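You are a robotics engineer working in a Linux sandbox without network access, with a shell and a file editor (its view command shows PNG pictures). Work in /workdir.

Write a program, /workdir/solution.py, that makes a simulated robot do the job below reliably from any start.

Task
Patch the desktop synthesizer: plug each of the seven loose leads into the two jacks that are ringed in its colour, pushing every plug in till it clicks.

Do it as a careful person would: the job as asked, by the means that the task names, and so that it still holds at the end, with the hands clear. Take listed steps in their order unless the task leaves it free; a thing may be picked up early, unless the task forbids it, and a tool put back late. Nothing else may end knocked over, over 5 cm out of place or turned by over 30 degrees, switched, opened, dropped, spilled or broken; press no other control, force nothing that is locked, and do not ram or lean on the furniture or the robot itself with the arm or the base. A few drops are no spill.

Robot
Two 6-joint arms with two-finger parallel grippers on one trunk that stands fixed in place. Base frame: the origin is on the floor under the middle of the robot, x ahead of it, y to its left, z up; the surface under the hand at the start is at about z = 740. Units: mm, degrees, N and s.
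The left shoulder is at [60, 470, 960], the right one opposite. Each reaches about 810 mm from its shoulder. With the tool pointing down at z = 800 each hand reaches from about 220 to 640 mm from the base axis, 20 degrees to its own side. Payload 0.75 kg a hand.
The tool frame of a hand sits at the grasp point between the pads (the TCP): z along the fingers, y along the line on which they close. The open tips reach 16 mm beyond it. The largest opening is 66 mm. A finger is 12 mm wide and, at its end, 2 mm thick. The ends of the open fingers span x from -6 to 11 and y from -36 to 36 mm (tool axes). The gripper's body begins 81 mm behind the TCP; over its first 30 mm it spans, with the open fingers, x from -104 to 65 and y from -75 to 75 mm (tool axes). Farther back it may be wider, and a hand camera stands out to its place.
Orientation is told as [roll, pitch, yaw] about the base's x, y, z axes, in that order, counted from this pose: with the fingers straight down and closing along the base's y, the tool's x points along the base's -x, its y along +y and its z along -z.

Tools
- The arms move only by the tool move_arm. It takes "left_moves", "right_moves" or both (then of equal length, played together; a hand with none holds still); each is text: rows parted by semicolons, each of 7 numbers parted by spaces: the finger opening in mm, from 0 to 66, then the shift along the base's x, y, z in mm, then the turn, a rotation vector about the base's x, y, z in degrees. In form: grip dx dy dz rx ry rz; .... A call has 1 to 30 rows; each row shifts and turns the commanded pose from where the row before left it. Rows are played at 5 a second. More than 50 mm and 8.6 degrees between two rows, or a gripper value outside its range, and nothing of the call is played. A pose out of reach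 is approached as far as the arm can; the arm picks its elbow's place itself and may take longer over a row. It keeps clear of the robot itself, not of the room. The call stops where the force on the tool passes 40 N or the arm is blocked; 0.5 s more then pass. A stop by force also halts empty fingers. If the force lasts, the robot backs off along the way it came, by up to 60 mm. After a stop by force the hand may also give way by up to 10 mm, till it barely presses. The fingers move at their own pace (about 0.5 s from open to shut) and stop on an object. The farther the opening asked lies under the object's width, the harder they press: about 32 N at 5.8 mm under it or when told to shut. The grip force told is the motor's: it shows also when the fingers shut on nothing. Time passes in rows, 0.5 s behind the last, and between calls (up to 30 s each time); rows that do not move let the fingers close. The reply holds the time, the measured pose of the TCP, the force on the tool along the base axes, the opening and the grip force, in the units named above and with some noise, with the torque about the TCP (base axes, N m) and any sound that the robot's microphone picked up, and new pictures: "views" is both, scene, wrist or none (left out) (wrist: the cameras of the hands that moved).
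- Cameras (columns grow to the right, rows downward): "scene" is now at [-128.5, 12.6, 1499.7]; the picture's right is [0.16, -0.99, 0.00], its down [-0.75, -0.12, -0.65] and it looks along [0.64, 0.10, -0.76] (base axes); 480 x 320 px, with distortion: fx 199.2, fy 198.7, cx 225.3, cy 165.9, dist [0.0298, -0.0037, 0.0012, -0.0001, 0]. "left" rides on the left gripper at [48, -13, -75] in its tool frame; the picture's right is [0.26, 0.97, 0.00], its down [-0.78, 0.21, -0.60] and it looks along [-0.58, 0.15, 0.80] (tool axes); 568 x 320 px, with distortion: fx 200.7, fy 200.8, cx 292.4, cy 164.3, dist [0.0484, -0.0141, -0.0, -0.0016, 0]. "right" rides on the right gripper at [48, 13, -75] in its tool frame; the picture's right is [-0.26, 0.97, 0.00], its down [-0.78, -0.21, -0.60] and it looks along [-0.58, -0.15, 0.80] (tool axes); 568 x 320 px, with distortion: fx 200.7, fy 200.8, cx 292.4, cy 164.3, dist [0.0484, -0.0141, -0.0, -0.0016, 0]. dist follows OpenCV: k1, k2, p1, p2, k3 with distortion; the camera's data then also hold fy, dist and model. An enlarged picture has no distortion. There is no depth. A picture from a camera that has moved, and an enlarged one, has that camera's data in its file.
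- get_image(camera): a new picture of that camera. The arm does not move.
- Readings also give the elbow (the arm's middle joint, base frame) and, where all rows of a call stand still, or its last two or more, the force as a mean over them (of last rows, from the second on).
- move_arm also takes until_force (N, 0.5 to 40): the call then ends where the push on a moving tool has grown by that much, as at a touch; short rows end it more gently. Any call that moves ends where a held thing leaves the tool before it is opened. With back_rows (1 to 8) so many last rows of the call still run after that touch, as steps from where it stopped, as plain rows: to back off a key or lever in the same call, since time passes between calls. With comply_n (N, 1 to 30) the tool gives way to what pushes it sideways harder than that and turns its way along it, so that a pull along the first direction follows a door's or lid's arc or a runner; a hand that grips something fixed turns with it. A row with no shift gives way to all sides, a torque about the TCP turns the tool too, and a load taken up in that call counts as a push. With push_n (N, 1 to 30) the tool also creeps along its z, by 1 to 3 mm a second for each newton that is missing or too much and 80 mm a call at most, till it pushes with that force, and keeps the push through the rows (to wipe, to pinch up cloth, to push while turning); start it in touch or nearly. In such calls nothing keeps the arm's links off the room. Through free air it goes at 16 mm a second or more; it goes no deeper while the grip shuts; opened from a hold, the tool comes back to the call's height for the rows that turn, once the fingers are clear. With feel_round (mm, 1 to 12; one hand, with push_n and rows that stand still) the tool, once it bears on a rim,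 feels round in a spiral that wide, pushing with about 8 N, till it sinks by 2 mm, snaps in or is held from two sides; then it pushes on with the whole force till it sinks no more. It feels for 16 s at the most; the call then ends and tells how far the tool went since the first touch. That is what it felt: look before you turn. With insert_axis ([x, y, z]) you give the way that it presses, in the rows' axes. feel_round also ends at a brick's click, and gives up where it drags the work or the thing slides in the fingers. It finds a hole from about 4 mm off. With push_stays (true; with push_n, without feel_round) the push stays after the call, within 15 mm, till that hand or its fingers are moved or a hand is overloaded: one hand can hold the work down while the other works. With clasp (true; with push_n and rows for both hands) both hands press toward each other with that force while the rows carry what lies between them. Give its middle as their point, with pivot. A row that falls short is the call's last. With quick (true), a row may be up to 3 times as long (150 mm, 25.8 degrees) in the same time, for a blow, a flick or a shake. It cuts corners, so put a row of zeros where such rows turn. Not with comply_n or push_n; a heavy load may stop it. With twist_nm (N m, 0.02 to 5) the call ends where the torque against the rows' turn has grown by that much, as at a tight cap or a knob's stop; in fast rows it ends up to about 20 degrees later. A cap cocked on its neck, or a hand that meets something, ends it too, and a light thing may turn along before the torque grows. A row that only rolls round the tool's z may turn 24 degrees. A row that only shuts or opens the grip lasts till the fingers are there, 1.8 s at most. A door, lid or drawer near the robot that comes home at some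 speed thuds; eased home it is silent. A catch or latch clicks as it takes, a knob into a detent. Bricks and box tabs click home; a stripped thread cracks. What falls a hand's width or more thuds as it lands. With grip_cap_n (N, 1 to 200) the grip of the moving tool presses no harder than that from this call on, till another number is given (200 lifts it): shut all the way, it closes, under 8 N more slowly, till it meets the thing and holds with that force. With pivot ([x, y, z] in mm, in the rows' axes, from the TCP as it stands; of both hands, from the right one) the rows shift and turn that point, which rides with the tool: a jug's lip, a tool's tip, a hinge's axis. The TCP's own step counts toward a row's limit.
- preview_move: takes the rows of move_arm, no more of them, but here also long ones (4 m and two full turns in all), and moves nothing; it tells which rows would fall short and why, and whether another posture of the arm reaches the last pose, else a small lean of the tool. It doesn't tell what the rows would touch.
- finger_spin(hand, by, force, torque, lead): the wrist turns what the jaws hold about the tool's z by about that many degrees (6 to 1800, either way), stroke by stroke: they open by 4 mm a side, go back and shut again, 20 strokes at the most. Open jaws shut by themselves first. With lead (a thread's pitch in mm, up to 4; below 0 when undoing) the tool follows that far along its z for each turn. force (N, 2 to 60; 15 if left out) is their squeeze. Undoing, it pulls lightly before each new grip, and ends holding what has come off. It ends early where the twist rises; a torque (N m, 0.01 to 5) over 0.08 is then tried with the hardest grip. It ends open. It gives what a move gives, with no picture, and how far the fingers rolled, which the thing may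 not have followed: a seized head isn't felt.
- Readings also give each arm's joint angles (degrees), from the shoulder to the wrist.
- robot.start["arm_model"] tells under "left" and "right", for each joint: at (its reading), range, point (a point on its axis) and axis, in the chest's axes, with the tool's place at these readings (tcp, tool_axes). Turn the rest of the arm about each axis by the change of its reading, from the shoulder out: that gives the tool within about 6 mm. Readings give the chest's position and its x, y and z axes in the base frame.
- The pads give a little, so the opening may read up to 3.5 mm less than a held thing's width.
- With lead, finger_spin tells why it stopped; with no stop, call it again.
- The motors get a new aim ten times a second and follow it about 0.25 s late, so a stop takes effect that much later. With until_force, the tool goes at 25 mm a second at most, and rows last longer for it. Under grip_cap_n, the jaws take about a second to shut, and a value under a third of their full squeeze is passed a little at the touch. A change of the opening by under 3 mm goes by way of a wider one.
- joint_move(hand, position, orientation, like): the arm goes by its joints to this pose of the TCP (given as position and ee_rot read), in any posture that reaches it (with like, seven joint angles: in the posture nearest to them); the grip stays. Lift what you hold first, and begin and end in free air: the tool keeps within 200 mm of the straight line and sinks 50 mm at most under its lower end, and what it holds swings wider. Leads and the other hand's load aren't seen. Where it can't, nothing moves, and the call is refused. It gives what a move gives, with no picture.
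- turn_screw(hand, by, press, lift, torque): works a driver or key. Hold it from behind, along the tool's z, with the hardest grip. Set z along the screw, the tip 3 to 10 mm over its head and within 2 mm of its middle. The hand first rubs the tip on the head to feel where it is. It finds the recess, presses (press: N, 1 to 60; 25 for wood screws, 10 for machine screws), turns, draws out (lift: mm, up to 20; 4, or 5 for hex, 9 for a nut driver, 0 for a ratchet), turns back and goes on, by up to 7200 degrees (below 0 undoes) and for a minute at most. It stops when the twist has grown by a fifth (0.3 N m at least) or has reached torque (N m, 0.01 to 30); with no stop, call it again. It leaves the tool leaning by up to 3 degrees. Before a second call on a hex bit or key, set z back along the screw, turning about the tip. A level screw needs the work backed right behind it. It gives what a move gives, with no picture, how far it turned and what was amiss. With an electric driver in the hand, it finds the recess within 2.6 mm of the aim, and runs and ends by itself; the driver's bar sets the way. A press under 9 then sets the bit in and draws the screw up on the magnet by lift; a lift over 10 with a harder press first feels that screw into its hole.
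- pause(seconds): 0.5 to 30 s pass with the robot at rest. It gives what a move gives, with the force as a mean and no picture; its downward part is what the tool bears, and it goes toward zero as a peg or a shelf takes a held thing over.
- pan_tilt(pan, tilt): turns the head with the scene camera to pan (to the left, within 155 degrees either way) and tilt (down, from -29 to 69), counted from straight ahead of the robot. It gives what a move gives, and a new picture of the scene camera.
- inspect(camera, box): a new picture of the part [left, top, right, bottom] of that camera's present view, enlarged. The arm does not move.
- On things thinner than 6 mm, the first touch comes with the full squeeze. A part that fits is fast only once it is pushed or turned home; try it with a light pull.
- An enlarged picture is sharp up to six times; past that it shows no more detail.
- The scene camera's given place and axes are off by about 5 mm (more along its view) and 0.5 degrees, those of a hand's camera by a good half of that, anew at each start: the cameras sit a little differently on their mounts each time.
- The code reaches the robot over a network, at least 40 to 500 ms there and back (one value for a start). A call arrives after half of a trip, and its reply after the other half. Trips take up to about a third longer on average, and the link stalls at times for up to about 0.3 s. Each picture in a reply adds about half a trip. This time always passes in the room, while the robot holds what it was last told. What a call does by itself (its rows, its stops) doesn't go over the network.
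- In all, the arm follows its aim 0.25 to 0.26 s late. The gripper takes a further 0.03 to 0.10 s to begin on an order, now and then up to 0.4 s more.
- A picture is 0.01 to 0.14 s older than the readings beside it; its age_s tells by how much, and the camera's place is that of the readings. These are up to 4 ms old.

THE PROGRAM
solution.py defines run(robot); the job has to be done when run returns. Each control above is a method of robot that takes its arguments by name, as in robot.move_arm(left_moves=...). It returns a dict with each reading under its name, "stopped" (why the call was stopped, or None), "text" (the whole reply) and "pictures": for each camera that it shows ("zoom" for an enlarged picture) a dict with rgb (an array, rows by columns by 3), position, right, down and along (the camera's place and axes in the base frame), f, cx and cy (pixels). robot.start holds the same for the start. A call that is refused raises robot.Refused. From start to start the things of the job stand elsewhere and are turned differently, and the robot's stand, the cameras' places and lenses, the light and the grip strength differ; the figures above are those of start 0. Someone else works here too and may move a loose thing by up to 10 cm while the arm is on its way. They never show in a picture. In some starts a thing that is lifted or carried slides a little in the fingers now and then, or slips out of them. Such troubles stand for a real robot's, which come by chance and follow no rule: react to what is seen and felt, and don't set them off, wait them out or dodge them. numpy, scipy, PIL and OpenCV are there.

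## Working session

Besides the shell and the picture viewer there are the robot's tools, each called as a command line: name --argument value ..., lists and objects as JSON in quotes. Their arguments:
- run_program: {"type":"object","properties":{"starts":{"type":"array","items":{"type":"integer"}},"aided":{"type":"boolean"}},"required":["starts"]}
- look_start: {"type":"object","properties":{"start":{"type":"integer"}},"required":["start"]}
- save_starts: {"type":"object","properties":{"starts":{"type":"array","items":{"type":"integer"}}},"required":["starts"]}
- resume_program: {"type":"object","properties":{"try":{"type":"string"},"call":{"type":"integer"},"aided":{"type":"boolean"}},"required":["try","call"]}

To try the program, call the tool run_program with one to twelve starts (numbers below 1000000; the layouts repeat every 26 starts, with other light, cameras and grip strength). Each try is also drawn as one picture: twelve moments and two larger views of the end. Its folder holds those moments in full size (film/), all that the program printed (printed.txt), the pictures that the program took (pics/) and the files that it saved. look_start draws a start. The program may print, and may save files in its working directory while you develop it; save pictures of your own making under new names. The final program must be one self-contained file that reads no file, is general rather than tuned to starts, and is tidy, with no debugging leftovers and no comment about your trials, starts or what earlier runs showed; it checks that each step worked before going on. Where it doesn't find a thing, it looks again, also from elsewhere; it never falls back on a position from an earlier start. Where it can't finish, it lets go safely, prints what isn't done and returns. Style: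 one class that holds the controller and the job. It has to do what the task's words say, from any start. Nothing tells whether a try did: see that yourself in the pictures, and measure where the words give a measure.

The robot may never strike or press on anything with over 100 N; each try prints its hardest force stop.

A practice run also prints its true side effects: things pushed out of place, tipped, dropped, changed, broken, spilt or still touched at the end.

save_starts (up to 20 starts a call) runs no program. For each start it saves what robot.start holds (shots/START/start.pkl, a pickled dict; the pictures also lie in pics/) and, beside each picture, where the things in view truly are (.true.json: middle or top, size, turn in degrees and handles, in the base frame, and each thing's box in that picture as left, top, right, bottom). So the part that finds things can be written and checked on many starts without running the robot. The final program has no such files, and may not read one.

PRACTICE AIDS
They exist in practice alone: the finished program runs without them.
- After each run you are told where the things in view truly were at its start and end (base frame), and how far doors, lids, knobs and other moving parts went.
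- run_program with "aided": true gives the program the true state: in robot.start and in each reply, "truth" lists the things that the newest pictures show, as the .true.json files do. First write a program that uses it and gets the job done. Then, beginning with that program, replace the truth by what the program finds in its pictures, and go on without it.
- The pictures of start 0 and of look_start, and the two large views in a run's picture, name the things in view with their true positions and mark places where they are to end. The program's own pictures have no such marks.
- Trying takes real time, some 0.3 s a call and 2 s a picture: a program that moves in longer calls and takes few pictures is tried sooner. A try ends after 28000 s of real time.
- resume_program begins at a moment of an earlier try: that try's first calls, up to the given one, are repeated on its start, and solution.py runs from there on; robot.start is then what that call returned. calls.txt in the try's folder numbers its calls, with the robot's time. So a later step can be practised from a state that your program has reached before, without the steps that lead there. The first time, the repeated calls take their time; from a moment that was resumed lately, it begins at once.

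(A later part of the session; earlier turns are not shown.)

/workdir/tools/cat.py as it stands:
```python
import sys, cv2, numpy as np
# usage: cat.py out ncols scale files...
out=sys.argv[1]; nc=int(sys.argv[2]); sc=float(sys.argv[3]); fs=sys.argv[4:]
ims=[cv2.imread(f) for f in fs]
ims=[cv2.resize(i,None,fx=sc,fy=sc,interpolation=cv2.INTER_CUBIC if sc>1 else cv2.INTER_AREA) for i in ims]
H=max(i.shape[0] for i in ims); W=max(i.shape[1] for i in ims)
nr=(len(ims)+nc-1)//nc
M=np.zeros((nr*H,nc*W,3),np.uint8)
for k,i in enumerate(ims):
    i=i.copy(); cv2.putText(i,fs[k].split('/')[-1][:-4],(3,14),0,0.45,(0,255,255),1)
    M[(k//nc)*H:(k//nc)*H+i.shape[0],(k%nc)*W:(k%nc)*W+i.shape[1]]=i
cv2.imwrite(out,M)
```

View /workdir/tmp/a.png

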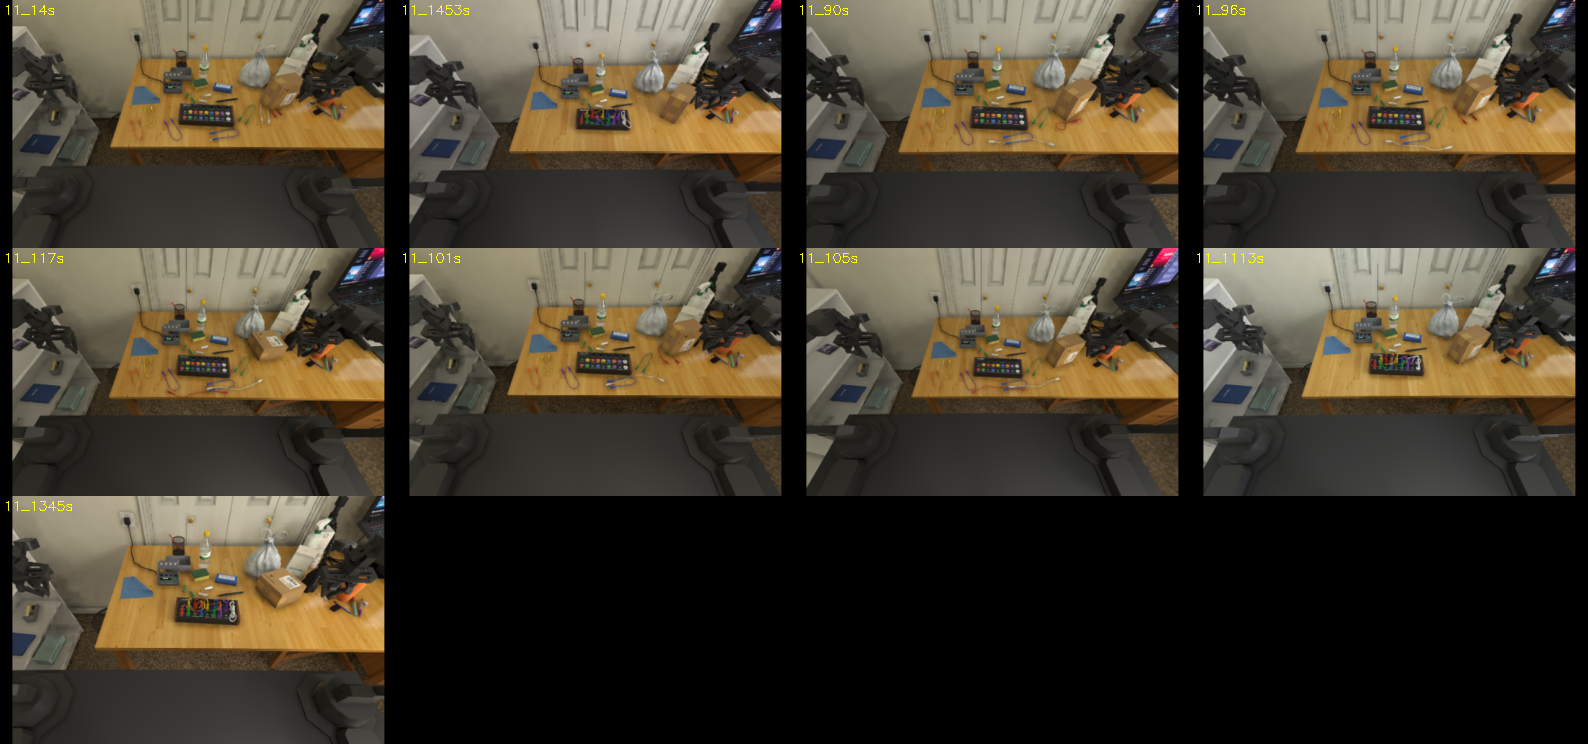

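View /workdir/tmp/b.png

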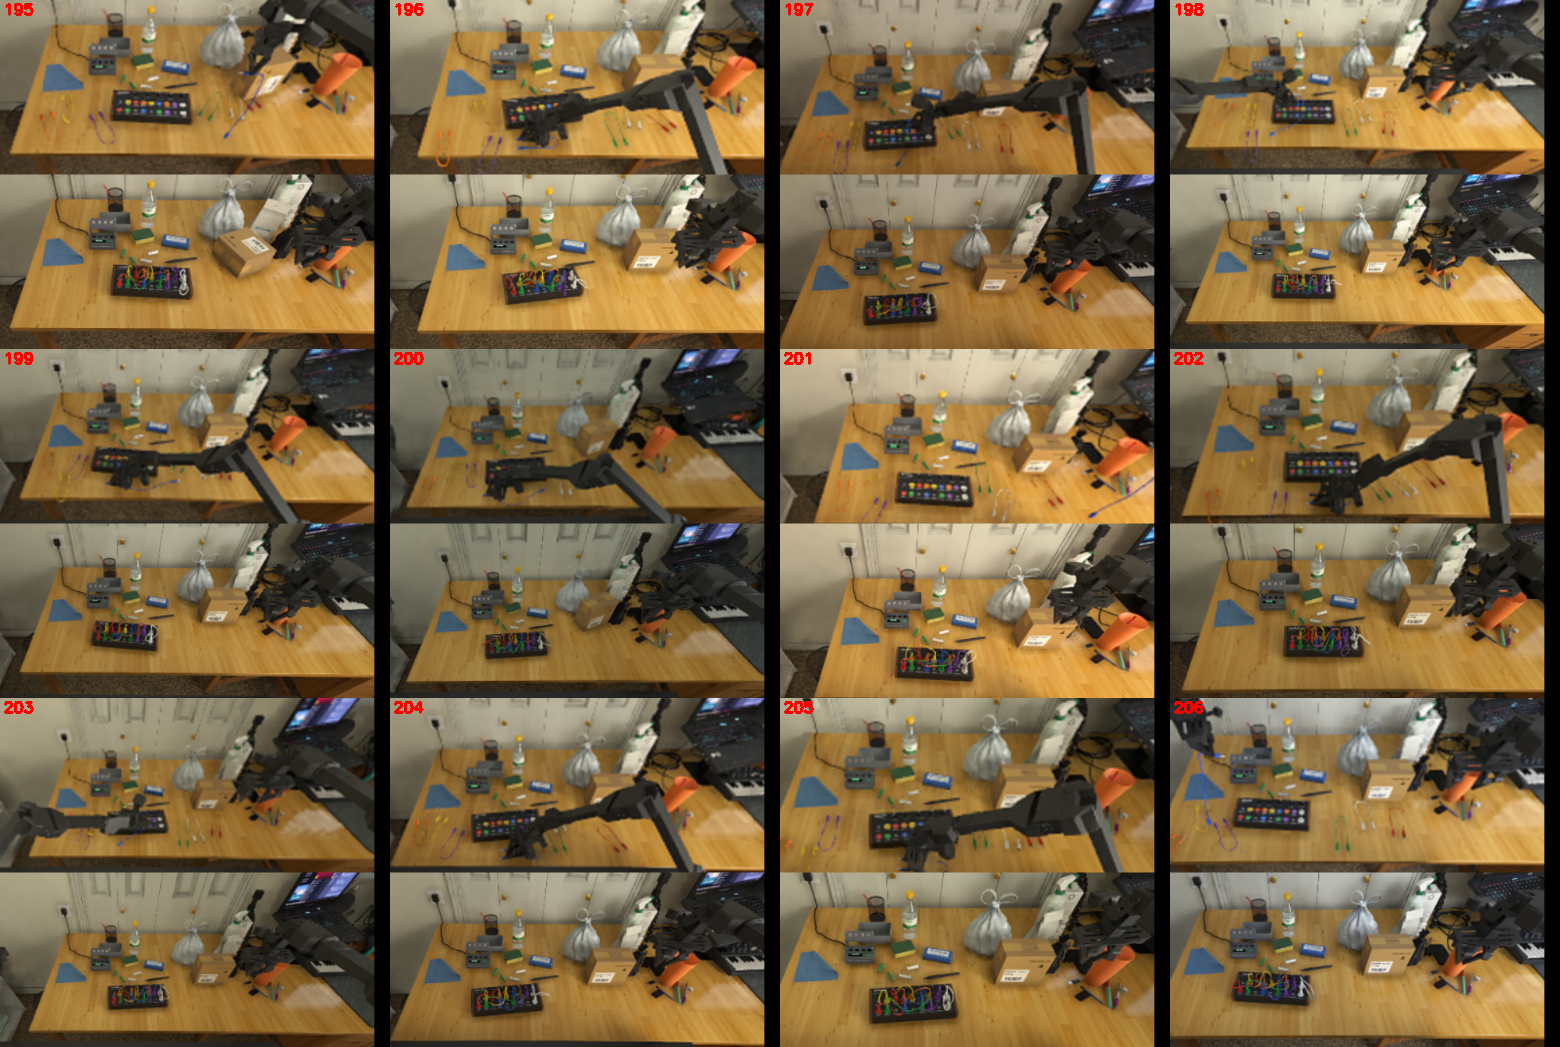

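run_program --starts '[207,208,209,210,211,212,213,214,215,216,217,218]'

```text
start 207: the program ran to its end; ended at 1123 s after 668 calls; force stops 0; side effects: none; picture: runs/046_start207/film.png
truly, at the start (base frame, mm): red bay lead middle [412.0, -515.0, 744.0]; red jack plug middle [324.0, -537.0, 745.0], turned 144.0 degrees; red jack plug middle [324.0, -497.0, 745.0], turned 158.0 degrees; yellow bay lead middle [455.0, 161.0, 750.0]; yellow jack plug middle [534.0, 205.0, 745.0], turned -16.0 degrees; yellow jack plug middle [544.0, 166.0, 745.0], turned -15.0 degrees; green bay lead middle [430.0, -285.0, 750.0]; green jack plug middle [357.0, -337.0, 745.0], turned 170.0 degrees; green jack plug middle [342.0, -300.0, 745.0], turned 171.0 degrees; blue bay lead middle [310.0, -250.0, 744.0]; blue jack plug middle [329.0, -162.0, 745.0], turned 27.0 degrees; blue jack plug middle [366.0, -179.0, 745.0], turned 42.0 degrees; purple bay lead middle [290.0, 105.0, 742.0]; purple jack plug middle [365.0, 153.0, 745.0], turned 13.0 degrees; purple jack plug middle [380.0, 116.0, 745.0], turned 13.0 degrees; orange bay lead middle [312.0, 330.0, 750.0]
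truly, at the end (base frame, mm): red bay lead middle [445.0, -5.0, 807.0]; yellow bay lead middle [466.0, -38.0, 805.0]; yellow jack plug middle [477.0, 13.0, 792.0], turned -24.0 degrees; yellow jack plug middle [484.0, -77.0, 792.0], turned -136.0 degrees; green bay lead middle [447.0, -68.0, 813.0]; blue bay lead middle [453.0, -98.0, 800.0]; blue jack plug middle [486.0, -107.0, 792.0], turned 58.0 degrees; blue jack plug middle [440.0, -50.0, 792.0], turned -74.0 degrees; purple bay lead middle [446.0, -162.0, 803.0]; purple jack plug middle [446.0, -140.0, 792.0], turned 90.0 degrees; purple jack plug middle [490.0, -166.0, 792.0], turned 97.0 degrees; orange bay lead middle [476.0, -84.0, 820.0]; orange jack plug middle [488.0, -137.0, 792.0], turned -144.0 degrees; orange jack plug middle [481.0, -47.0, 792.0], turned -66.0 degrees; white bay lead middle [473.0, -209.0, 813.0]; white jack plug middle [493.0, -196.0, 791.0], turned 58.0 degrees
All seven leads are plugged in.

start 208: the program ran to its end; ended at 1103 s after 637 calls; force stops 0; side effects: none; picture: runs/046_start208/film.png
truly, at the start (base frame, mm): yellow bay lead middle [266.0, 320.0, 727.0]; yellow jack plug middle [347.0, 301.0, 745.0], turned -32.0 degrees; yellow jack plug middle [330.0, 264.0, 745.0], turned 157.0 degrees; green bay lead middle [554.0, -202.0, 743.0]; green jack plug middle [482.0, -256.0, 745.0], turned -172.0 degrees; green jack plug middle [466.0, -219.0, 745.0], turned -166.0 degrees; blue bay lead middle [296.0, -128.0, 744.0]; blue jack plug middle [310.0, -40.0, 745.0], turned 30.0 degrees; blue jack plug middle [347.0, -54.0, 745.0], turned 44.0 degrees; purple bay lead middle [440.0, 190.0, 743.0]; purple jack plug middle [510.0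, 245.0, 745.0], turned 2.0 degrees; purple jack plug middle [527.0, 209.0, 745.0], turned 14.0 degrees; orange bay lead middle [300.0, 429.0, 749.0]; orange jack plug middle [386.0, 405.0, 745.0], turned -62.0 degrees; orange jack plug middle [367.0, 370.0, 745.0], turned -74.0 degrees; white bay lead middle [485.0, -352.0, 743.0]
truly, at the end (base frame, mm): red bay lead middle [436.0, 60.0, 810.0]; yellow bay lead middle [451.0, 55.0, 813.0]; yellow jack plug middle [452.0, 86.0, 792.0], turned -62.0 degrees; yellow jack plug middle [463.0, -4.0, 792.0], turned 130.0 degrees; green bay lead middle [413.0, 23.0, 807.0]; green jack plug middle [425.0, -39.0, 792.0], turned 27.0 degrees; green jack plug middle [411.0, 80.0, 792.0], turned -24.0 degrees; blue bay lead middle [455.0, -22.0, 808.0]; blue jack plug middle [467.0, -33.0, 792.0], turned 28.0 degrees; blue jack plug middle [418.0, 21.0, 792.0], turned -5.0 degrees; purple bay lead middle [451.0, -73.0, 807.0]; purple jack plug middle [429.0, -68.0, 792.0], turned -32.0 degrees; purple jack plug middle [475.0, -93.0, 791.0], turned -39.0 degrees; orange bay lead middle [466.0, 11.0, 819.0]; orange jack plug middle [471.0, -63.0, 792.0], turned 54.0 degrees; orange jack plug middle [460.0, 26.0, 792.0], turned -43.0 degrees
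All seven leads are plugged in.

start 209: the program ran to its end; ended at 880 s after 682 calls; force stops 0; side effects: none; picture: runs/046_start209/film.png
truly, at the start (base frame, mm): red bay lead middle [436.0, -456.0, 744.0]; red jack plug middle [373.0, -521.0, 745.0], turned 176.0 degrees; red jack plug middle [351.0, -487.0, 745.0], turned -170.0 degrees; yellow bay lead middle [395.0, 304.0, 750.0]; yellow jack plug middle [484.0, 293.0, 745.0], turned -52.0 degrees; yellow jack plug middle [470.0, 255.0, 745.0], turned -50.0 degrees; green bay lead middle [479.0, -284.0, 750.0]; green jack plug middle [389.0, -281.0, 745.0], turned 132.0 degrees; green jack plug middle [400.0, -243.0, 745.0], turned 133.0 degrees; blue bay lead middle [253.0, -147.0, 744.0]; blue jack plug middle [270.0, -59.0, 745.0], turned 28.0 degrees; blue jack plug middle [307.0, -75.0, 745.0], turned 42.0 degrees; purple bay lead middle [331.0, 216.0, 743.0]; purple jack plug middle [420.0, 208.0, 745.0], turned -40.0 degrees; purple jack plug middle [408.0, 170.0, 745.0], turned -29.0 degrees; orange bay lead middle [270.0, 332.0, 750.0]
truly, at the end (base frame, mm): red bay lead middle [412.0, 53.0, 812.0]; yellow bay lead middle [456.0, 0.0, 811.0]; yellow jack plug middle [446.0, -43.0, 792.0], turned 100.0 degrees; yellow jack plug middle [448.0, 47.0, 792.0], turned -42.0 degrees; green bay lead middle [404.0, -5.0, 816.0]; green jack plug middle [403.0, -72.0, 794.0], turned 18.0 degrees; green jack plug middle [406.0, 48.0, 791.0], turned 98.0 degrees; blue bay lead middle [419.0, -56.0, 808.0]; blue jack plug middle [445.0, -73.0, 792.0], turned 46.0 degrees; purple bay lead middle [422.0, -103.0, 809.0]; purple jack plug middle [403.0, -102.0, 792.0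], turned -38.0 degrees; purple jack plug middle [444.0, -133.0, 792.0], turned -37.0 degrees; orange bay lead middle [430.0, -47.0, 810.0]; orange jack plug middle [446.0, -13.0, 792.0], turned -107.0 degrees; orange jack plug middle [445.0, -103.0, 792.0], turned -107.0 degrees; white bay lead middle [421.0, -177.0, 809.0]
All seven leads are plugged in.

start 210: the program ran to its end; ended at 1229 s after 842 calls; force stops 2, the hardest at 52 N; side effects: none; picture: runs/046_start210/film.png
truly, at the start (base frame, mm): red bay lead middle [447.0, -423.0, 744.0]; red jack plug middle [362.0, -452.0, 745.0], turned 149.0 degrees; red jack plug middle [358.0, -412.0, 745.0], turned 162.0 degrees; yellow bay lead middle [282.0, 311.0, 747.0]; yellow jack plug middle [363.0, 351.0, 745.0], turned -24.0 degrees; yellow jack plug middle [372.0, 312.0, 745.0], turned -39.0 degrees; green bay lead middle [444.0, -195.0, 750.0]; green jack plug middle [355.0, -186.0, 745.0], turned 128.0 degrees; green jack plug middle [368.0, -148.0, 745.0], turned 130.0 degrees; blue bay lead middle [383.0, -6.0, 744.0]; blue jack plug middle [332.0, 68.0, 745.0], turned 74.0 degrees; blue jack plug middle [369.0, 83.0, 745.0], turned 88.0 degrees; purple bay lead middle [395.0, 217.0, 743.0]; purple jack plug middle [470.0, 267.0, 745.0], turned -1.0 degrees; purple jack plug middle [484.0, 230.0, 745.0], turned 11.0 degrees; orange bay lead middle [385.0, 349.0, 744.0]
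truly, at the end (base frame, mm): red bay lead middle [480.0, 75.0, 815.0]; yellow bay lead middle [493.0, 63.0, 815.0]; yellow jack plug middle [488.0, 82.0, 792.0], turned 17.0 degrees; yellow jack plug middle [494.0, -8.0, 792.0], turned -11.0 degrees; green bay lead middle [452.0, -15.0, 820.0]; green jack plug middle [446.0, 79.0, 792.0], turned 65.0 degrees; green jack plug middle [453.0, -40.0, 793.0], turned 81.0 degrees; blue bay lead middle [474.0, -29.0, 802.0]; blue jack plug middle [450.0, 19.0, 792.0], turned 27.0 degrees; blue jack plug middle [496.0, -38.0, 794.0], turned 98.0 degrees; purple bay lead middle [461.0, -80.0, 811.0]; purple jack plug middle [456.0, -70.0, 792.0], turned -65.0 degrees; purple jack plug middle [500.0, -97.0, 792.0], turned 41.0 degrees; orange bay lead middle [482.0, -10.0, 814.0]; orange jack plug middle [498.0, -67.0, 792.0], turned 16.0 degrees; white bay lead middle [496.0, -141.0, 812.0]
white lead: the hand is held back
white lead: the plug has not clicked in
All seven leads are plugged in.

start 211: the program ran to its end; ended at 1045 s after 735 calls; force stops 1, the hardest at 40 N; side effects: none; picture: runs/046_start211/film.png
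truly, at the start (base frame, mm): red bay lead middle [535.0, -437.0, 743.0]; red jack plug middle [444.0, -434.0, 746.0], turned -15.0 degrees; red jack plug middle [456.0, -392.0, 745.0], turned 151.0 degrees; yellow bay lead middle [310.0, 345.0, 750.0]; yellow jack plug middle [400.0, 345.0, 745.0], turned -46.0 degrees; yellow jack plug middle [391.0, 306.0, 745.0], turned -43.0 degrees; green bay lead middle [536.0, -307.0, 750.0]; green jack plug middle [449.0, -328.0, 745.0], turned 148.0 degrees; green jack plug middle [449.0, -288.0, 745.0], turned 150.0 degrees; blue bay lead middle [294.0, 31.0, 744.0]; blue jack plug middle [330.0, 113.0, 745.0], turned 16.0 degrees; blue jack plug middle [362.0, 90.0, 745.0], turned 29.0 degrees; purple bay lead middle [370.0, 207.0, 743.0]; purple jack plug middle [457.0, 228.0, 745.0], turned -21.0 degrees; purple jack plug middle [458.0, 188.0, 745.0], turned -9.0 degrees; orange bay lead middle [291.0, 458.0, 745.0]
truly, at the end (base frame, mm): red bay lead middle [467.0, 84.0, 808.0]; yellow bay lead middle [463.0, 37.0, 801.0]; yellow jack plug middle [479.0, 89.0, 792.0], turned -76.0 degrees; yellow jack plug middle [480.0, -1.0, 792.0], turned -134.0 degrees; green bay lead middle [440.0, 6.0, 815.0]; green jack plug middle [438.0, -31.0, 792.0], turned 80.0 degrees; blue bay lead middle [468.0, 23.0, 802.0]; blue jack plug middle [480.0, -31.0, 792.0], turned 30.0 degrees; blue jack plug middle [437.0, 29.0, 792.0], turned 106.0 degrees; purple bay lead middle [454.0, -71.0, 805.0]; purple jack plug middle [438.0, -61.0, 792.0], turned -71.0 degrees; purple jack plug middle [481.0, -91.0, 792.0], turned -88.0 degrees; orange bay lead middle [485.0, -8.0, 807.0]; orange jack plug middle [479.0, 29.0, 792.0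], turned 130.0 degrees; orange jack plug middle [480.0, -61.0, 792.0], turned 127.0 degrees; white bay lead middle [462.0, -125.0, 810.0]
orange lead: stopped in row 3 (left hand): the force on the tool passed its limit at 40 N (the readings are from after the stop); the commanded pose is now the measured one
All seven leads are plugged in.

start 212: the program ran to its end; ended at 999 s after 633 calls; force stops 2, the hardest at 48 N; side effects: none; picture: runs/046_start212/film.png
truly, at the start (base frame, mm): red bay lead middle [451.0, -591.0, 744.0]; red jack plug middle [365.0, -565.0, 745.0], turned 113.0 degrees; red jack plug middle [385.0, -530.0, 745.0], turned 126.0 degrees; yellow bay lead middle [453.0, 257.0, 750.0]; green bay lead middle [559.0, -357.0, 750.0]; green jack plug middle [474.0, -386.0, 745.0], turned 153.0 degrees; green jack plug middle [469.0, -347.0, 745.0], turned 56.0 degrees; blue bay lead middle [368.0, -116.0, 744.0]; blue jack plug middle [327.0, -36.0, 745.0], turned 66.0 degrees; blue jack plug middle [366.0, -26.0, 745.0], turned 80.0 degrees; purple bay lead middle [274.0, 136.0, 736.0]; purple jack plug middle [360.0, 149.0, 745.0], turned 3.0 degrees; purple jack plug middle [359.0, 109.0, 745.0], turned -6.0 degrees; orange bay lead middle [284.0, 280.0, 747.0]; orange jack plug middle [368.0, 312.0, 745.0], turned -28.0 degrees; orange jack plug middle [374.0, 264.0, 745.0], turned -48.0 degrees
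truly, at the end (base frame, mm): red bay lead middle [468.0, 1.0, 810.0]; yellow bay lead middle [474.0, -37.0, 804.0]; yellow jack plug middle [485.0, -77.0, 792.0], turned -111.0 degrees; green bay lead middle [445.0, -67.0, 821.0]; green jack plug middle [440.0, -102.0, 792.0], turned 113.0 degrees; blue bay lead middle [458.0, -87.0, 800.0]; blue jack plug middle [482.0, -106.0, 792.0], turned 77.0 degrees; blue jack plug middle [446.0, -43.0, 792.0], turned -127.0 degrees; purple bay lead middle [450.0, -135.0, 809.0]; purple jack plug middle [437.0, -132.0, 792.0], turned 165.0 degrees; purple jack plug middle [476.0, -166.0, 792.0], turned 110.0 degrees; orange bay lead middle [474.0, -68.0, 809.0]; orange jack plug middle [479.0, -136.0, 792.0], turned 160.0 degrees; orange jack plug middle [488.0, -47.0, 792.0], turned -40.0 degrees; white bay lead middle [461.0, -223.0, 798.0]; white jack plug middle [431.0, -192.0, 792.0], turned 44.0 degrees
purple lead: the rings do not show clearly
purple lead: the rings do not show clearly
All seven leads are plugged in.

start 213: the program ran to its end; ended at 1395 s after 1064 calls; force stops 0; side effects: none; picture: runs/046_start213/film.png
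truly, at the start (base frame, mm): red bay lead middle [388.0, -447.0, 744.0]; red jack plug middle [312.0, -495.0, 745.0], turned 162.0 degrees; red jack plug middle [299.0, -457.0, 745.0], turned 176.0 degrees; yellow bay lead middle [404.0, 297.0, 751.0]; yellow jack plug middle [486.0, 332.0, 745.0], turned -22.0 degrees; yellow jack plug middle [492.0, 293.0, 745.0], turned -41.0 degrees; green bay lead middle [485.0, -210.0, 750.0]; green jack plug middle [415.0, -266.0, 745.0], turned 173.0 degrees; green jack plug middle [398.0, -230.0, 745.0], turned 174.0 degrees; blue bay lead middle [296.0, -73.0, 744.0]; blue jack plug middle [256.0, 7.0, 745.0], turned 66.0 degrees; blue jack plug middle [295.0, 17.0, 745.0], turned 79.0 degrees; purple bay lead middle [263.0, 182.0, 743.0]; purple jack plug middle [347.0, 213.0, 745.0], turned -6.0 degrees; purple jack plug middle [353.0, 174.0, 745.0], turned 4.0 degrees; orange bay lead middle [338.0, 253.0, 748.0]
truly, at the end (base frame, mm): red bay lead middle [393.0, 80.0, 807.0]; yellow bay lead middle [400.0, 45.0, 804.0]; green bay lead middle [384.0, 9.0, 816.0]; green jack plug middle [377.0, 75.0, 792.0], turned -128.0 degrees; green jack plug middle [370.0, -44.0, 794.0], turned 39.0 degrees; blue bay lead middle [374.0, -16.0, 799.0]; blue jack plug middle [373.0, 15.0, 792.0], turned 143.0 degrees; blue jack plug middle [412.0, -47.0, 792.0], turned -171.0 degrees; purple bay lead middle [358.0, -91.0, 801.0]; purple jack plug middle [368.0, -75.0, 792.0], turned -88.0 degrees; purple jack plug middle [408.0, -107.0, 792.0], turned 32.0 degrees; orange bay lead middle [419.0, -13.0, 841.0]; orange jack plug middle [415.0, 13.0, 792.0], turned -77.0 degrees; orange jack plug middle [410.0, -77.0, 792.0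], turned 178.0 degrees; white bay lead middle [365.0, -105.0, 805.0]; white jack plug middle [364.0, -135.0, 792.0], turned 172.0 degrees
blue lead: the plug does not show clearly
blue lead: the hand is held back
yellow lead: the plug is not where it was seen
yellow lead: the plug has not clicked in
All seven leads are plugged in.

start 214: the program ran to its end; ended at 1085 s after 776 calls; force stops 1, the hardest at 40 N; side effects: none; picture: runs/046_start214/film.png
truly, at the start (base frame, mm): red bay lead middle [469.0, -499.0, 744.0]; red jack plug middle [396.0, -550.0, 745.0], turned 166.0 degrees; red jack plug middle [380.0, -514.0, 745.0], turned -178.0 degrees; yellow bay lead middle [486.0, 223.0, 750.0]; yellow jack plug middle [575.0, 236.0, 745.0], turned -38.0 degrees; yellow jack plug middle [571.0, 197.0, 745.0], turned -36.0 degrees; green bay lead middle [474.0, -322.0, 750.0]; green jack plug middle [394.0, -363.0, 745.0], turned 162.0 degrees; green jack plug middle [385.0, -325.0, 745.0], turned 163.0 degrees; blue bay lead middle [372.0, -152.0, 744.0]; blue jack plug middle [351.0, -65.0, 745.0], turned 53.0 degrees; blue jack plug middle [391.0, -64.0, 745.0], turned 67.0 degrees; purple bay lead middle [469.0, 108.0, 743.0]; purple jack plug middle [558.0, 114.0, 745.0], turned -31.0 degrees; purple jack plug middle [553.0, 74.0, 745.0], turned -19.0 degrees; orange bay lead middle [455.0, 287.0, 751.0]
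truly, at the end (base frame, mm): red bay lead middle [466.0, -41.0, 806.0]; yellow bay lead middle [501.0, -70.0, 813.0]; yellow jack plug middle [503.0, -24.0, 792.0], turned -100.0 degrees; yellow jack plug middle [503.0, -114.0, 792.0], turned -90.0 degrees; green bay lead middle [458.0, -112.0, 829.0]; green jack plug middle [461.0, -24.0, 792.0], turned 53.0 degrees; green jack plug middle [461.0, -144.0, 792.0], turned 15.0 degrees; blue bay lead middle [474.0, -134.0, 806.0]; blue jack plug middle [461.0, -83.0, 792.0], turned 37.0 degrees; blue jack plug middle [503.0, -144.0, 792.0], turned 52.0 degrees; purple bay lead middle [474.0, -205.0, 806.0]; purple jack plug middle [503.0, -204.0, 792.0], turned 32.0 degrees; purple jack plug middle [461.0, -174.0, 792.0], turned 49.0 degrees; orange bay lead middle [507.0, -105.0, 817.0]; orange jack plug middle [503.0, -174.0, 792.0], turned 174.0 degrees; orange jack plug middle [503.0, -84.0, 792.0], turned -92.0 degrees
blue lead: the fingers do not hold the plug
white lead: the rings do not show clearly
All seven leads are plugged in.

start 215: the program ran to its end; ended at 1214 s after 791 calls; force stops 2, the hardest at 46 N; side effects: none; picture: runs/046_start215/film.png
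truly, at the start (base frame, mm): red bay lead middle [432.0, -573.0, 744.0]; red jack plug middle [342.0, -564.0, 745.0], turned 124.0 degrees; red jack plug middle [355.0, -526.0, 745.0], turned 138.0 degrees; yellow bay lead middle [457.0, 243.0, 749.0]; yellow jack plug middle [533.0, 292.0, 745.0], turned -15.0 degrees; yellow jack plug middle [546.0, 254.0, 745.0], turned -13.0 degrees; green bay lead middle [518.0, -340.0, 750.0]; green jack plug middle [438.0, -381.0, 745.0], turned 161.0 degrees; green jack plug middle [429.0, -342.0, 745.0], turned 162.0 degrees; blue bay lead middle [324.0, -134.0, 744.0]; blue jack plug middle [305.0, -47.0, 745.0], turned 51.0 degrees; blue jack plug middle [345.0, -47.0, 745.0], turned 65.0 degrees; purple bay lead middle [358.0, 206.0, 743.0]; purple jack plug middle [439.0, 170.0, 745.0], turned -60.0 degrees; purple jack plug middle [416.0, 138.0, 745.0], turned -46.0 degrees; orange bay lead middle [342.0, 303.0, 751.0]
truly, at the end (base frame, mm): red bay lead middle [418.0, -48.0, 814.0]; yellow bay lead middle [436.0, -54.0, 806.0]; yellow jack plug middle [449.0, -27.0, 794.0], turned -36.0 degrees; yellow jack plug middle [457.0, -116.0, 792.0], turned -71.0 degrees; green bay lead middle [417.0, -119.0, 829.0]; green jack plug middle [417.0, -150.0, 794.0], turned 80.0 degrees; blue bay lead middle [427.0, -136.0, 806.0]; blue jack plug middle [412.0, -90.0, 792.0], turned 107.0 degrees; blue jack plug middle [459.0, -146.0, 792.0], turned 33.0 degrees; purple bay lead middle [445.0, -174.0, 802.0]; purple jack plug middle [464.0, -206.0, 792.0], turned 68.0 degrees; purple jack plug middle [420.0, -179.0, 792.0], turned 21.0 degrees; orange bay lead middle [449.0, -107.0, 818.0]; orange jack plug middle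 [462.0, -176.0, 792.0], turned -143.0 degrees; orange jack plug middle [454.0, -86.0, 792.0], turned -65.0 degrees; white bay lead middle [453.0, -241.0, 808.0]
All seven leads are plugged in.

start 216: the program ran to its end; ended at 1486 s after 855 calls; force stops 3, the hardest at 41 N; side effects: none; picture: runs/046_start216/film.png
truly, at the start (base frame, mm): red bay lead middle [413.0, -497.0, 744.0]; red jack plug middle [335.0, -543.0, 745.0], turned -176.0 degrees; red jack plug middle [324.0, -505.0, 745.0], turned -175.0 degrees; yellow bay lead middle [360.0, 229.0, 750.0]; yellow jack plug middle [447.0, 249.0, 745.0], turned -33.0 degrees; yellow jack plug middle [447.0, 209.0, 745.0], turned -31.0 degrees; green bay lead middle [451.0, -319.0, 750.0]; green jack plug middle [364.0, -296.0, 745.0], turned 119.0 degrees; green jack plug middle [384.0, -261.0, 745.0], turned 120.0 degrees; blue bay lead middle [335.0, -202.0, 744.0]; blue jack plug middle [349.0, -113.0, 745.0], turned 70.0 degrees; purple bay lead middle [260.0, 59.0, 725.0]; purple jack plug middle [341.0, 72.0, 745.0], turned 172.0 degrees; purple jack plug middle [340.0, 32.0, 745.0], turned -179.0 degrees; orange bay lead middle [289.0, 272.0, 749.0]; orange jack plug middle [372.0, 308.0, 745.0], turned -23.0 degrees
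truly, at the end (base frame, mm): red bay lead middle [444.0, 14.0, 808.0]; yellow bay lead middle [452.0, -21.0, 803.0]; yellow jack plug middle [461.0, 33.0, 792.0], turned -84.0 degrees; yellow jack plug middle [474.0, -56.0, 792.0], turned -128.0 degrees; green bay lead middle [423.0, -41.0, 814.0]; green jack plug middle [437.0, -92.0, 792.0], turned 72.0 degrees; blue bay lead middle [445.0, -81.0, 803.0]; blue jack plug middle [478.0, -86.0, 792.0], turned 8.0 degrees; blue jack plug middle [428.0, -32.0, 792.0], turned -34.0 degrees; purple bay lead middle [441.0, -135.0, 801.0]; purple jack plug middle [441.0, -121.0, 794.0], turned 101.0 degrees; purple jack plug middle [487.0, -145.0, 792.0], turned 44.0 degrees; orange bay lead middle [457.0, -87.0, 811.0]; orange jack plug middle [470.0, -26.0, 791.0], turned -25.0 degrees; orange jack plug middle [483.0, -115.0, 792.0], turned -110.0 degrees; white bay lead middle [487.0, -201.0, 800.0]
orange lead: the fingers do not hold the plug
orange lead: the hand is held back
green lead: the hand is held back
All seven leads are plugged in.

start 217: the program ran to its end; ended at 1143 s after 788 calls; force stops 0; side effects: none; picture: runs/046_start217/film.png
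truly, at the start (base frame, mm): red bay lead middle [554.0, -432.0, 743.0]; red jack plug middle [471.0, -469.0, 745.0], turned -164.0 degrees; red jack plug middle [464.0, -429.0, 745.0], turned -179.0 degrees; yellow bay lead middle [442.0, 265.0, 750.0]; yellow jack plug middle [499.0, 334.0, 745.0], turned 5.0 degrees; yellow jack plug middle [523.0, 302.0, 745.0], turned 6.0 degrees; green bay lead middle [534.0, -297.0, 743.0]; green jack plug middle [444.0, -304.0, 745.0], turned 87.0 degrees; green jack plug middle [454.0, -247.0, 745.0], turned 75.0 degrees; blue bay lead middle [305.0, 25.0, 744.0]; blue jack plug middle [316.0, 114.0, 745.0], turned 32.0 degrees; blue jack plug middle [354.0, 100.0, 745.0], turned 45.0 degrees; purple bay lead middle [254.0, 196.0, 711.0]; purple jack plug middle [325.0, 207.0, 745.0], turned 175.0 degrees; purple jack plug middle [322.0, 167.0, 745.0], turned 176.0 degrees; orange bay lead middle [414.0, 388.0, 751.0]
truly, at the end (base frame, mm): red bay lead middle [455.0, 57.0, 803.0]; yellow bay lead middle [476.0, 29.0, 806.0]; yellow jack plug middle [481.0, 68.0, 792.0], turned -22.0 degrees; yellow jack plug middle [472.0, -21.0, 792.0], turned -140.0 degrees; green bay lead middle [431.0, 42.0, 810.0]; green jack plug middle [439.0, 72.0, 792.0], turned -149.0 degrees; green jack plug middle [428.0, -47.0, 792.0], turned 0.0 degrees; blue bay lead middle [444.0, -34.0, 802.0]; blue jack plug middle [470.0, -51.0, 792.0], turned -53.0 degrees; blue jack plug middle [433.0, 12.0, 792.0], turned -75.0 degrees; purple bay lead middle [438.0, -75.0, 809.0]; purple jack plug middle [464.0, -111.0, 792.0], turned -108.0 degrees; purple jack plug middle [425.0, -77.0, 792.0], turned -32.0 degrees; orange bay lead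 middle [468.0, -44.0, 808.0]; white bay lead middle [432.0, -139.0, 805.0]; white jack plug middle [461.0, -141.0, 792.0], turned 15.0 degrees
white lead: stopped in row 12 (right hand): the held thing left the tool; the commanded pose is now the measured one
All seven leads are plugged in.

start 218: the program ran to its end; ended at 1288 s after 795 calls; force stops 2, the hardest at 40 N; side effects: none; picture: runs/046_start218/film.png
truly, at the start (base frame, mm): red bay lead middle [442.0, -350.0, 744.0]; red jack plug middle [359.0, -385.0, 745.0], turned 153.0 degrees; red jack plug middle [352.0, -345.0, 745.0], turned 166.0 degrees; yellow bay lead middle [449.0, 321.0, 743.0]; yellow jack plug middle [536.0, 346.0, 745.0], turned -15.0 degrees; yellow jack plug middle [537.0, 306.0, 745.0], turned -19.0 degrees; green bay lead middle [541.0, -158.0, 750.0]; green jack plug middle [453.0, -175.0, 745.0], turned 146.0 degrees; green jack plug middle [455.0, -135.0, 745.0], turned 147.0 degrees; blue bay lead middle [340.0, 37.0, 744.0]; blue jack plug middle [313.0, 123.0, 745.0], turned 57.0 degrees; blue jack plug middle [353.0, 126.0, 745.0], turned 71.0 degrees; purple bay lead middle [376.0, 383.0, 743.0]; purple jack plug middle [463.0, 374.0, 745.0], turned -44.0 degrees; purple jack plug middle [450.0, 326.0, 745.0], turned 155.0 degrees; orange bay lead middle [366.0, 507.0, 751.0]
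truly, at the end (base frame, mm): red bay lead middle [406.0, 203.0, 807.0]; yellow bay lead middle [437.0, 169.0, 803.0]; yellow jack plug middle [448.0, 112.0, 792.0], turned 72.0 degrees; yellow jack plug middle [449.0, 202.0, 792.0], turned -44.0 degrees; green bay lead middle [396.0, 139.0, 807.0]; green jack plug middle [406.0, 203.0, 792.0], turned 16.0 degrees; blue bay lead middle [405.0, 109.0, 800.0]; blue jack plug middle [406.0, 143.0, 792.0], turned 61.0 degrees; blue jack plug middle [448.0, 82.0, 792.0], turned 111.0 degrees; purple bay lead middle [410.0, 38.0, 806.0]; purple jack plug middle [447.0, 22.0, 792.0], turned 112.0 degrees; purple jack plug middle [406.0, 52.0, 792.0], turned -172.0 degrees; orange bay lead middle [452.0, 128.0, 812.0]; orange jack plug middle [447.0, 52.0, 792.0], turned 13.0 degrees; orange jack plug middle [448.0, 142.0, 792.0], turned -65.0 degrees; white bay lead middle [433.0, -18.0, 807.0]
blue lead: the fingers do not hold the plug
All seven leads are plugged in.
```

```bash
cd /workdir && ls runs | tail -14 && ls runs/046_start207 runs/046_start207/film && cmp solution.py tmp/final_v14.py && wc solution.py && ls runs/046_start207/pics | tail -8
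```

```text
045_start205
045_start206
046_start207
046_start208
046_start209
046_start210
046_start211
046_start212
046_start213
046_start214
046_start215
046_start216
046_start217
046_start218
runs/046_start207:
calls.txt
film
film.png
pics
printed.txt
solution.py

runs/046_start207/film:
00_0s.png
01_41s.png
02_80s.png
03_132s.png
04_190s.png
05_266s.png
06_384s.png
07_528s.png
08_692s.png
09_853s.png
10_996s.png
11_1123s.png
 1548 10941 85002 solution.py
722_zoom.json
722_zoom.png
723_zoom.json
723_zoom.png
724_zoom.json
724_zoom.png
725_zoom.json
725_zoom.png
```

```bash
cd /workdir && python3 - <<'E'
from PIL import Image
import glob
print(Image.open(glob.glob('runs/046_start207/film/11_*')[0]).size, Image.open('runs/046_start207/film.png').size)
E
fs=""; for s in 207 208 209 210 211 212; do fs="$fs $(ls runs/046_start$s/film/00_*) $(ls runs/046_start$s/film/11_*)"; done; python3 tools/cat.py tmp/c046a.png 4 0.8 $fs
fs=""; for s in 213 214 215 216 217 218; do fs="$fs $(ls runs/046_start$s/film/00_*) $(ls runs/046_start$s/film/11_*)"; done; python3 tools/cat.py tmp/c046b.png 4 0.8 $fs
```

```text
(640, 400) (1280, 1000)
```

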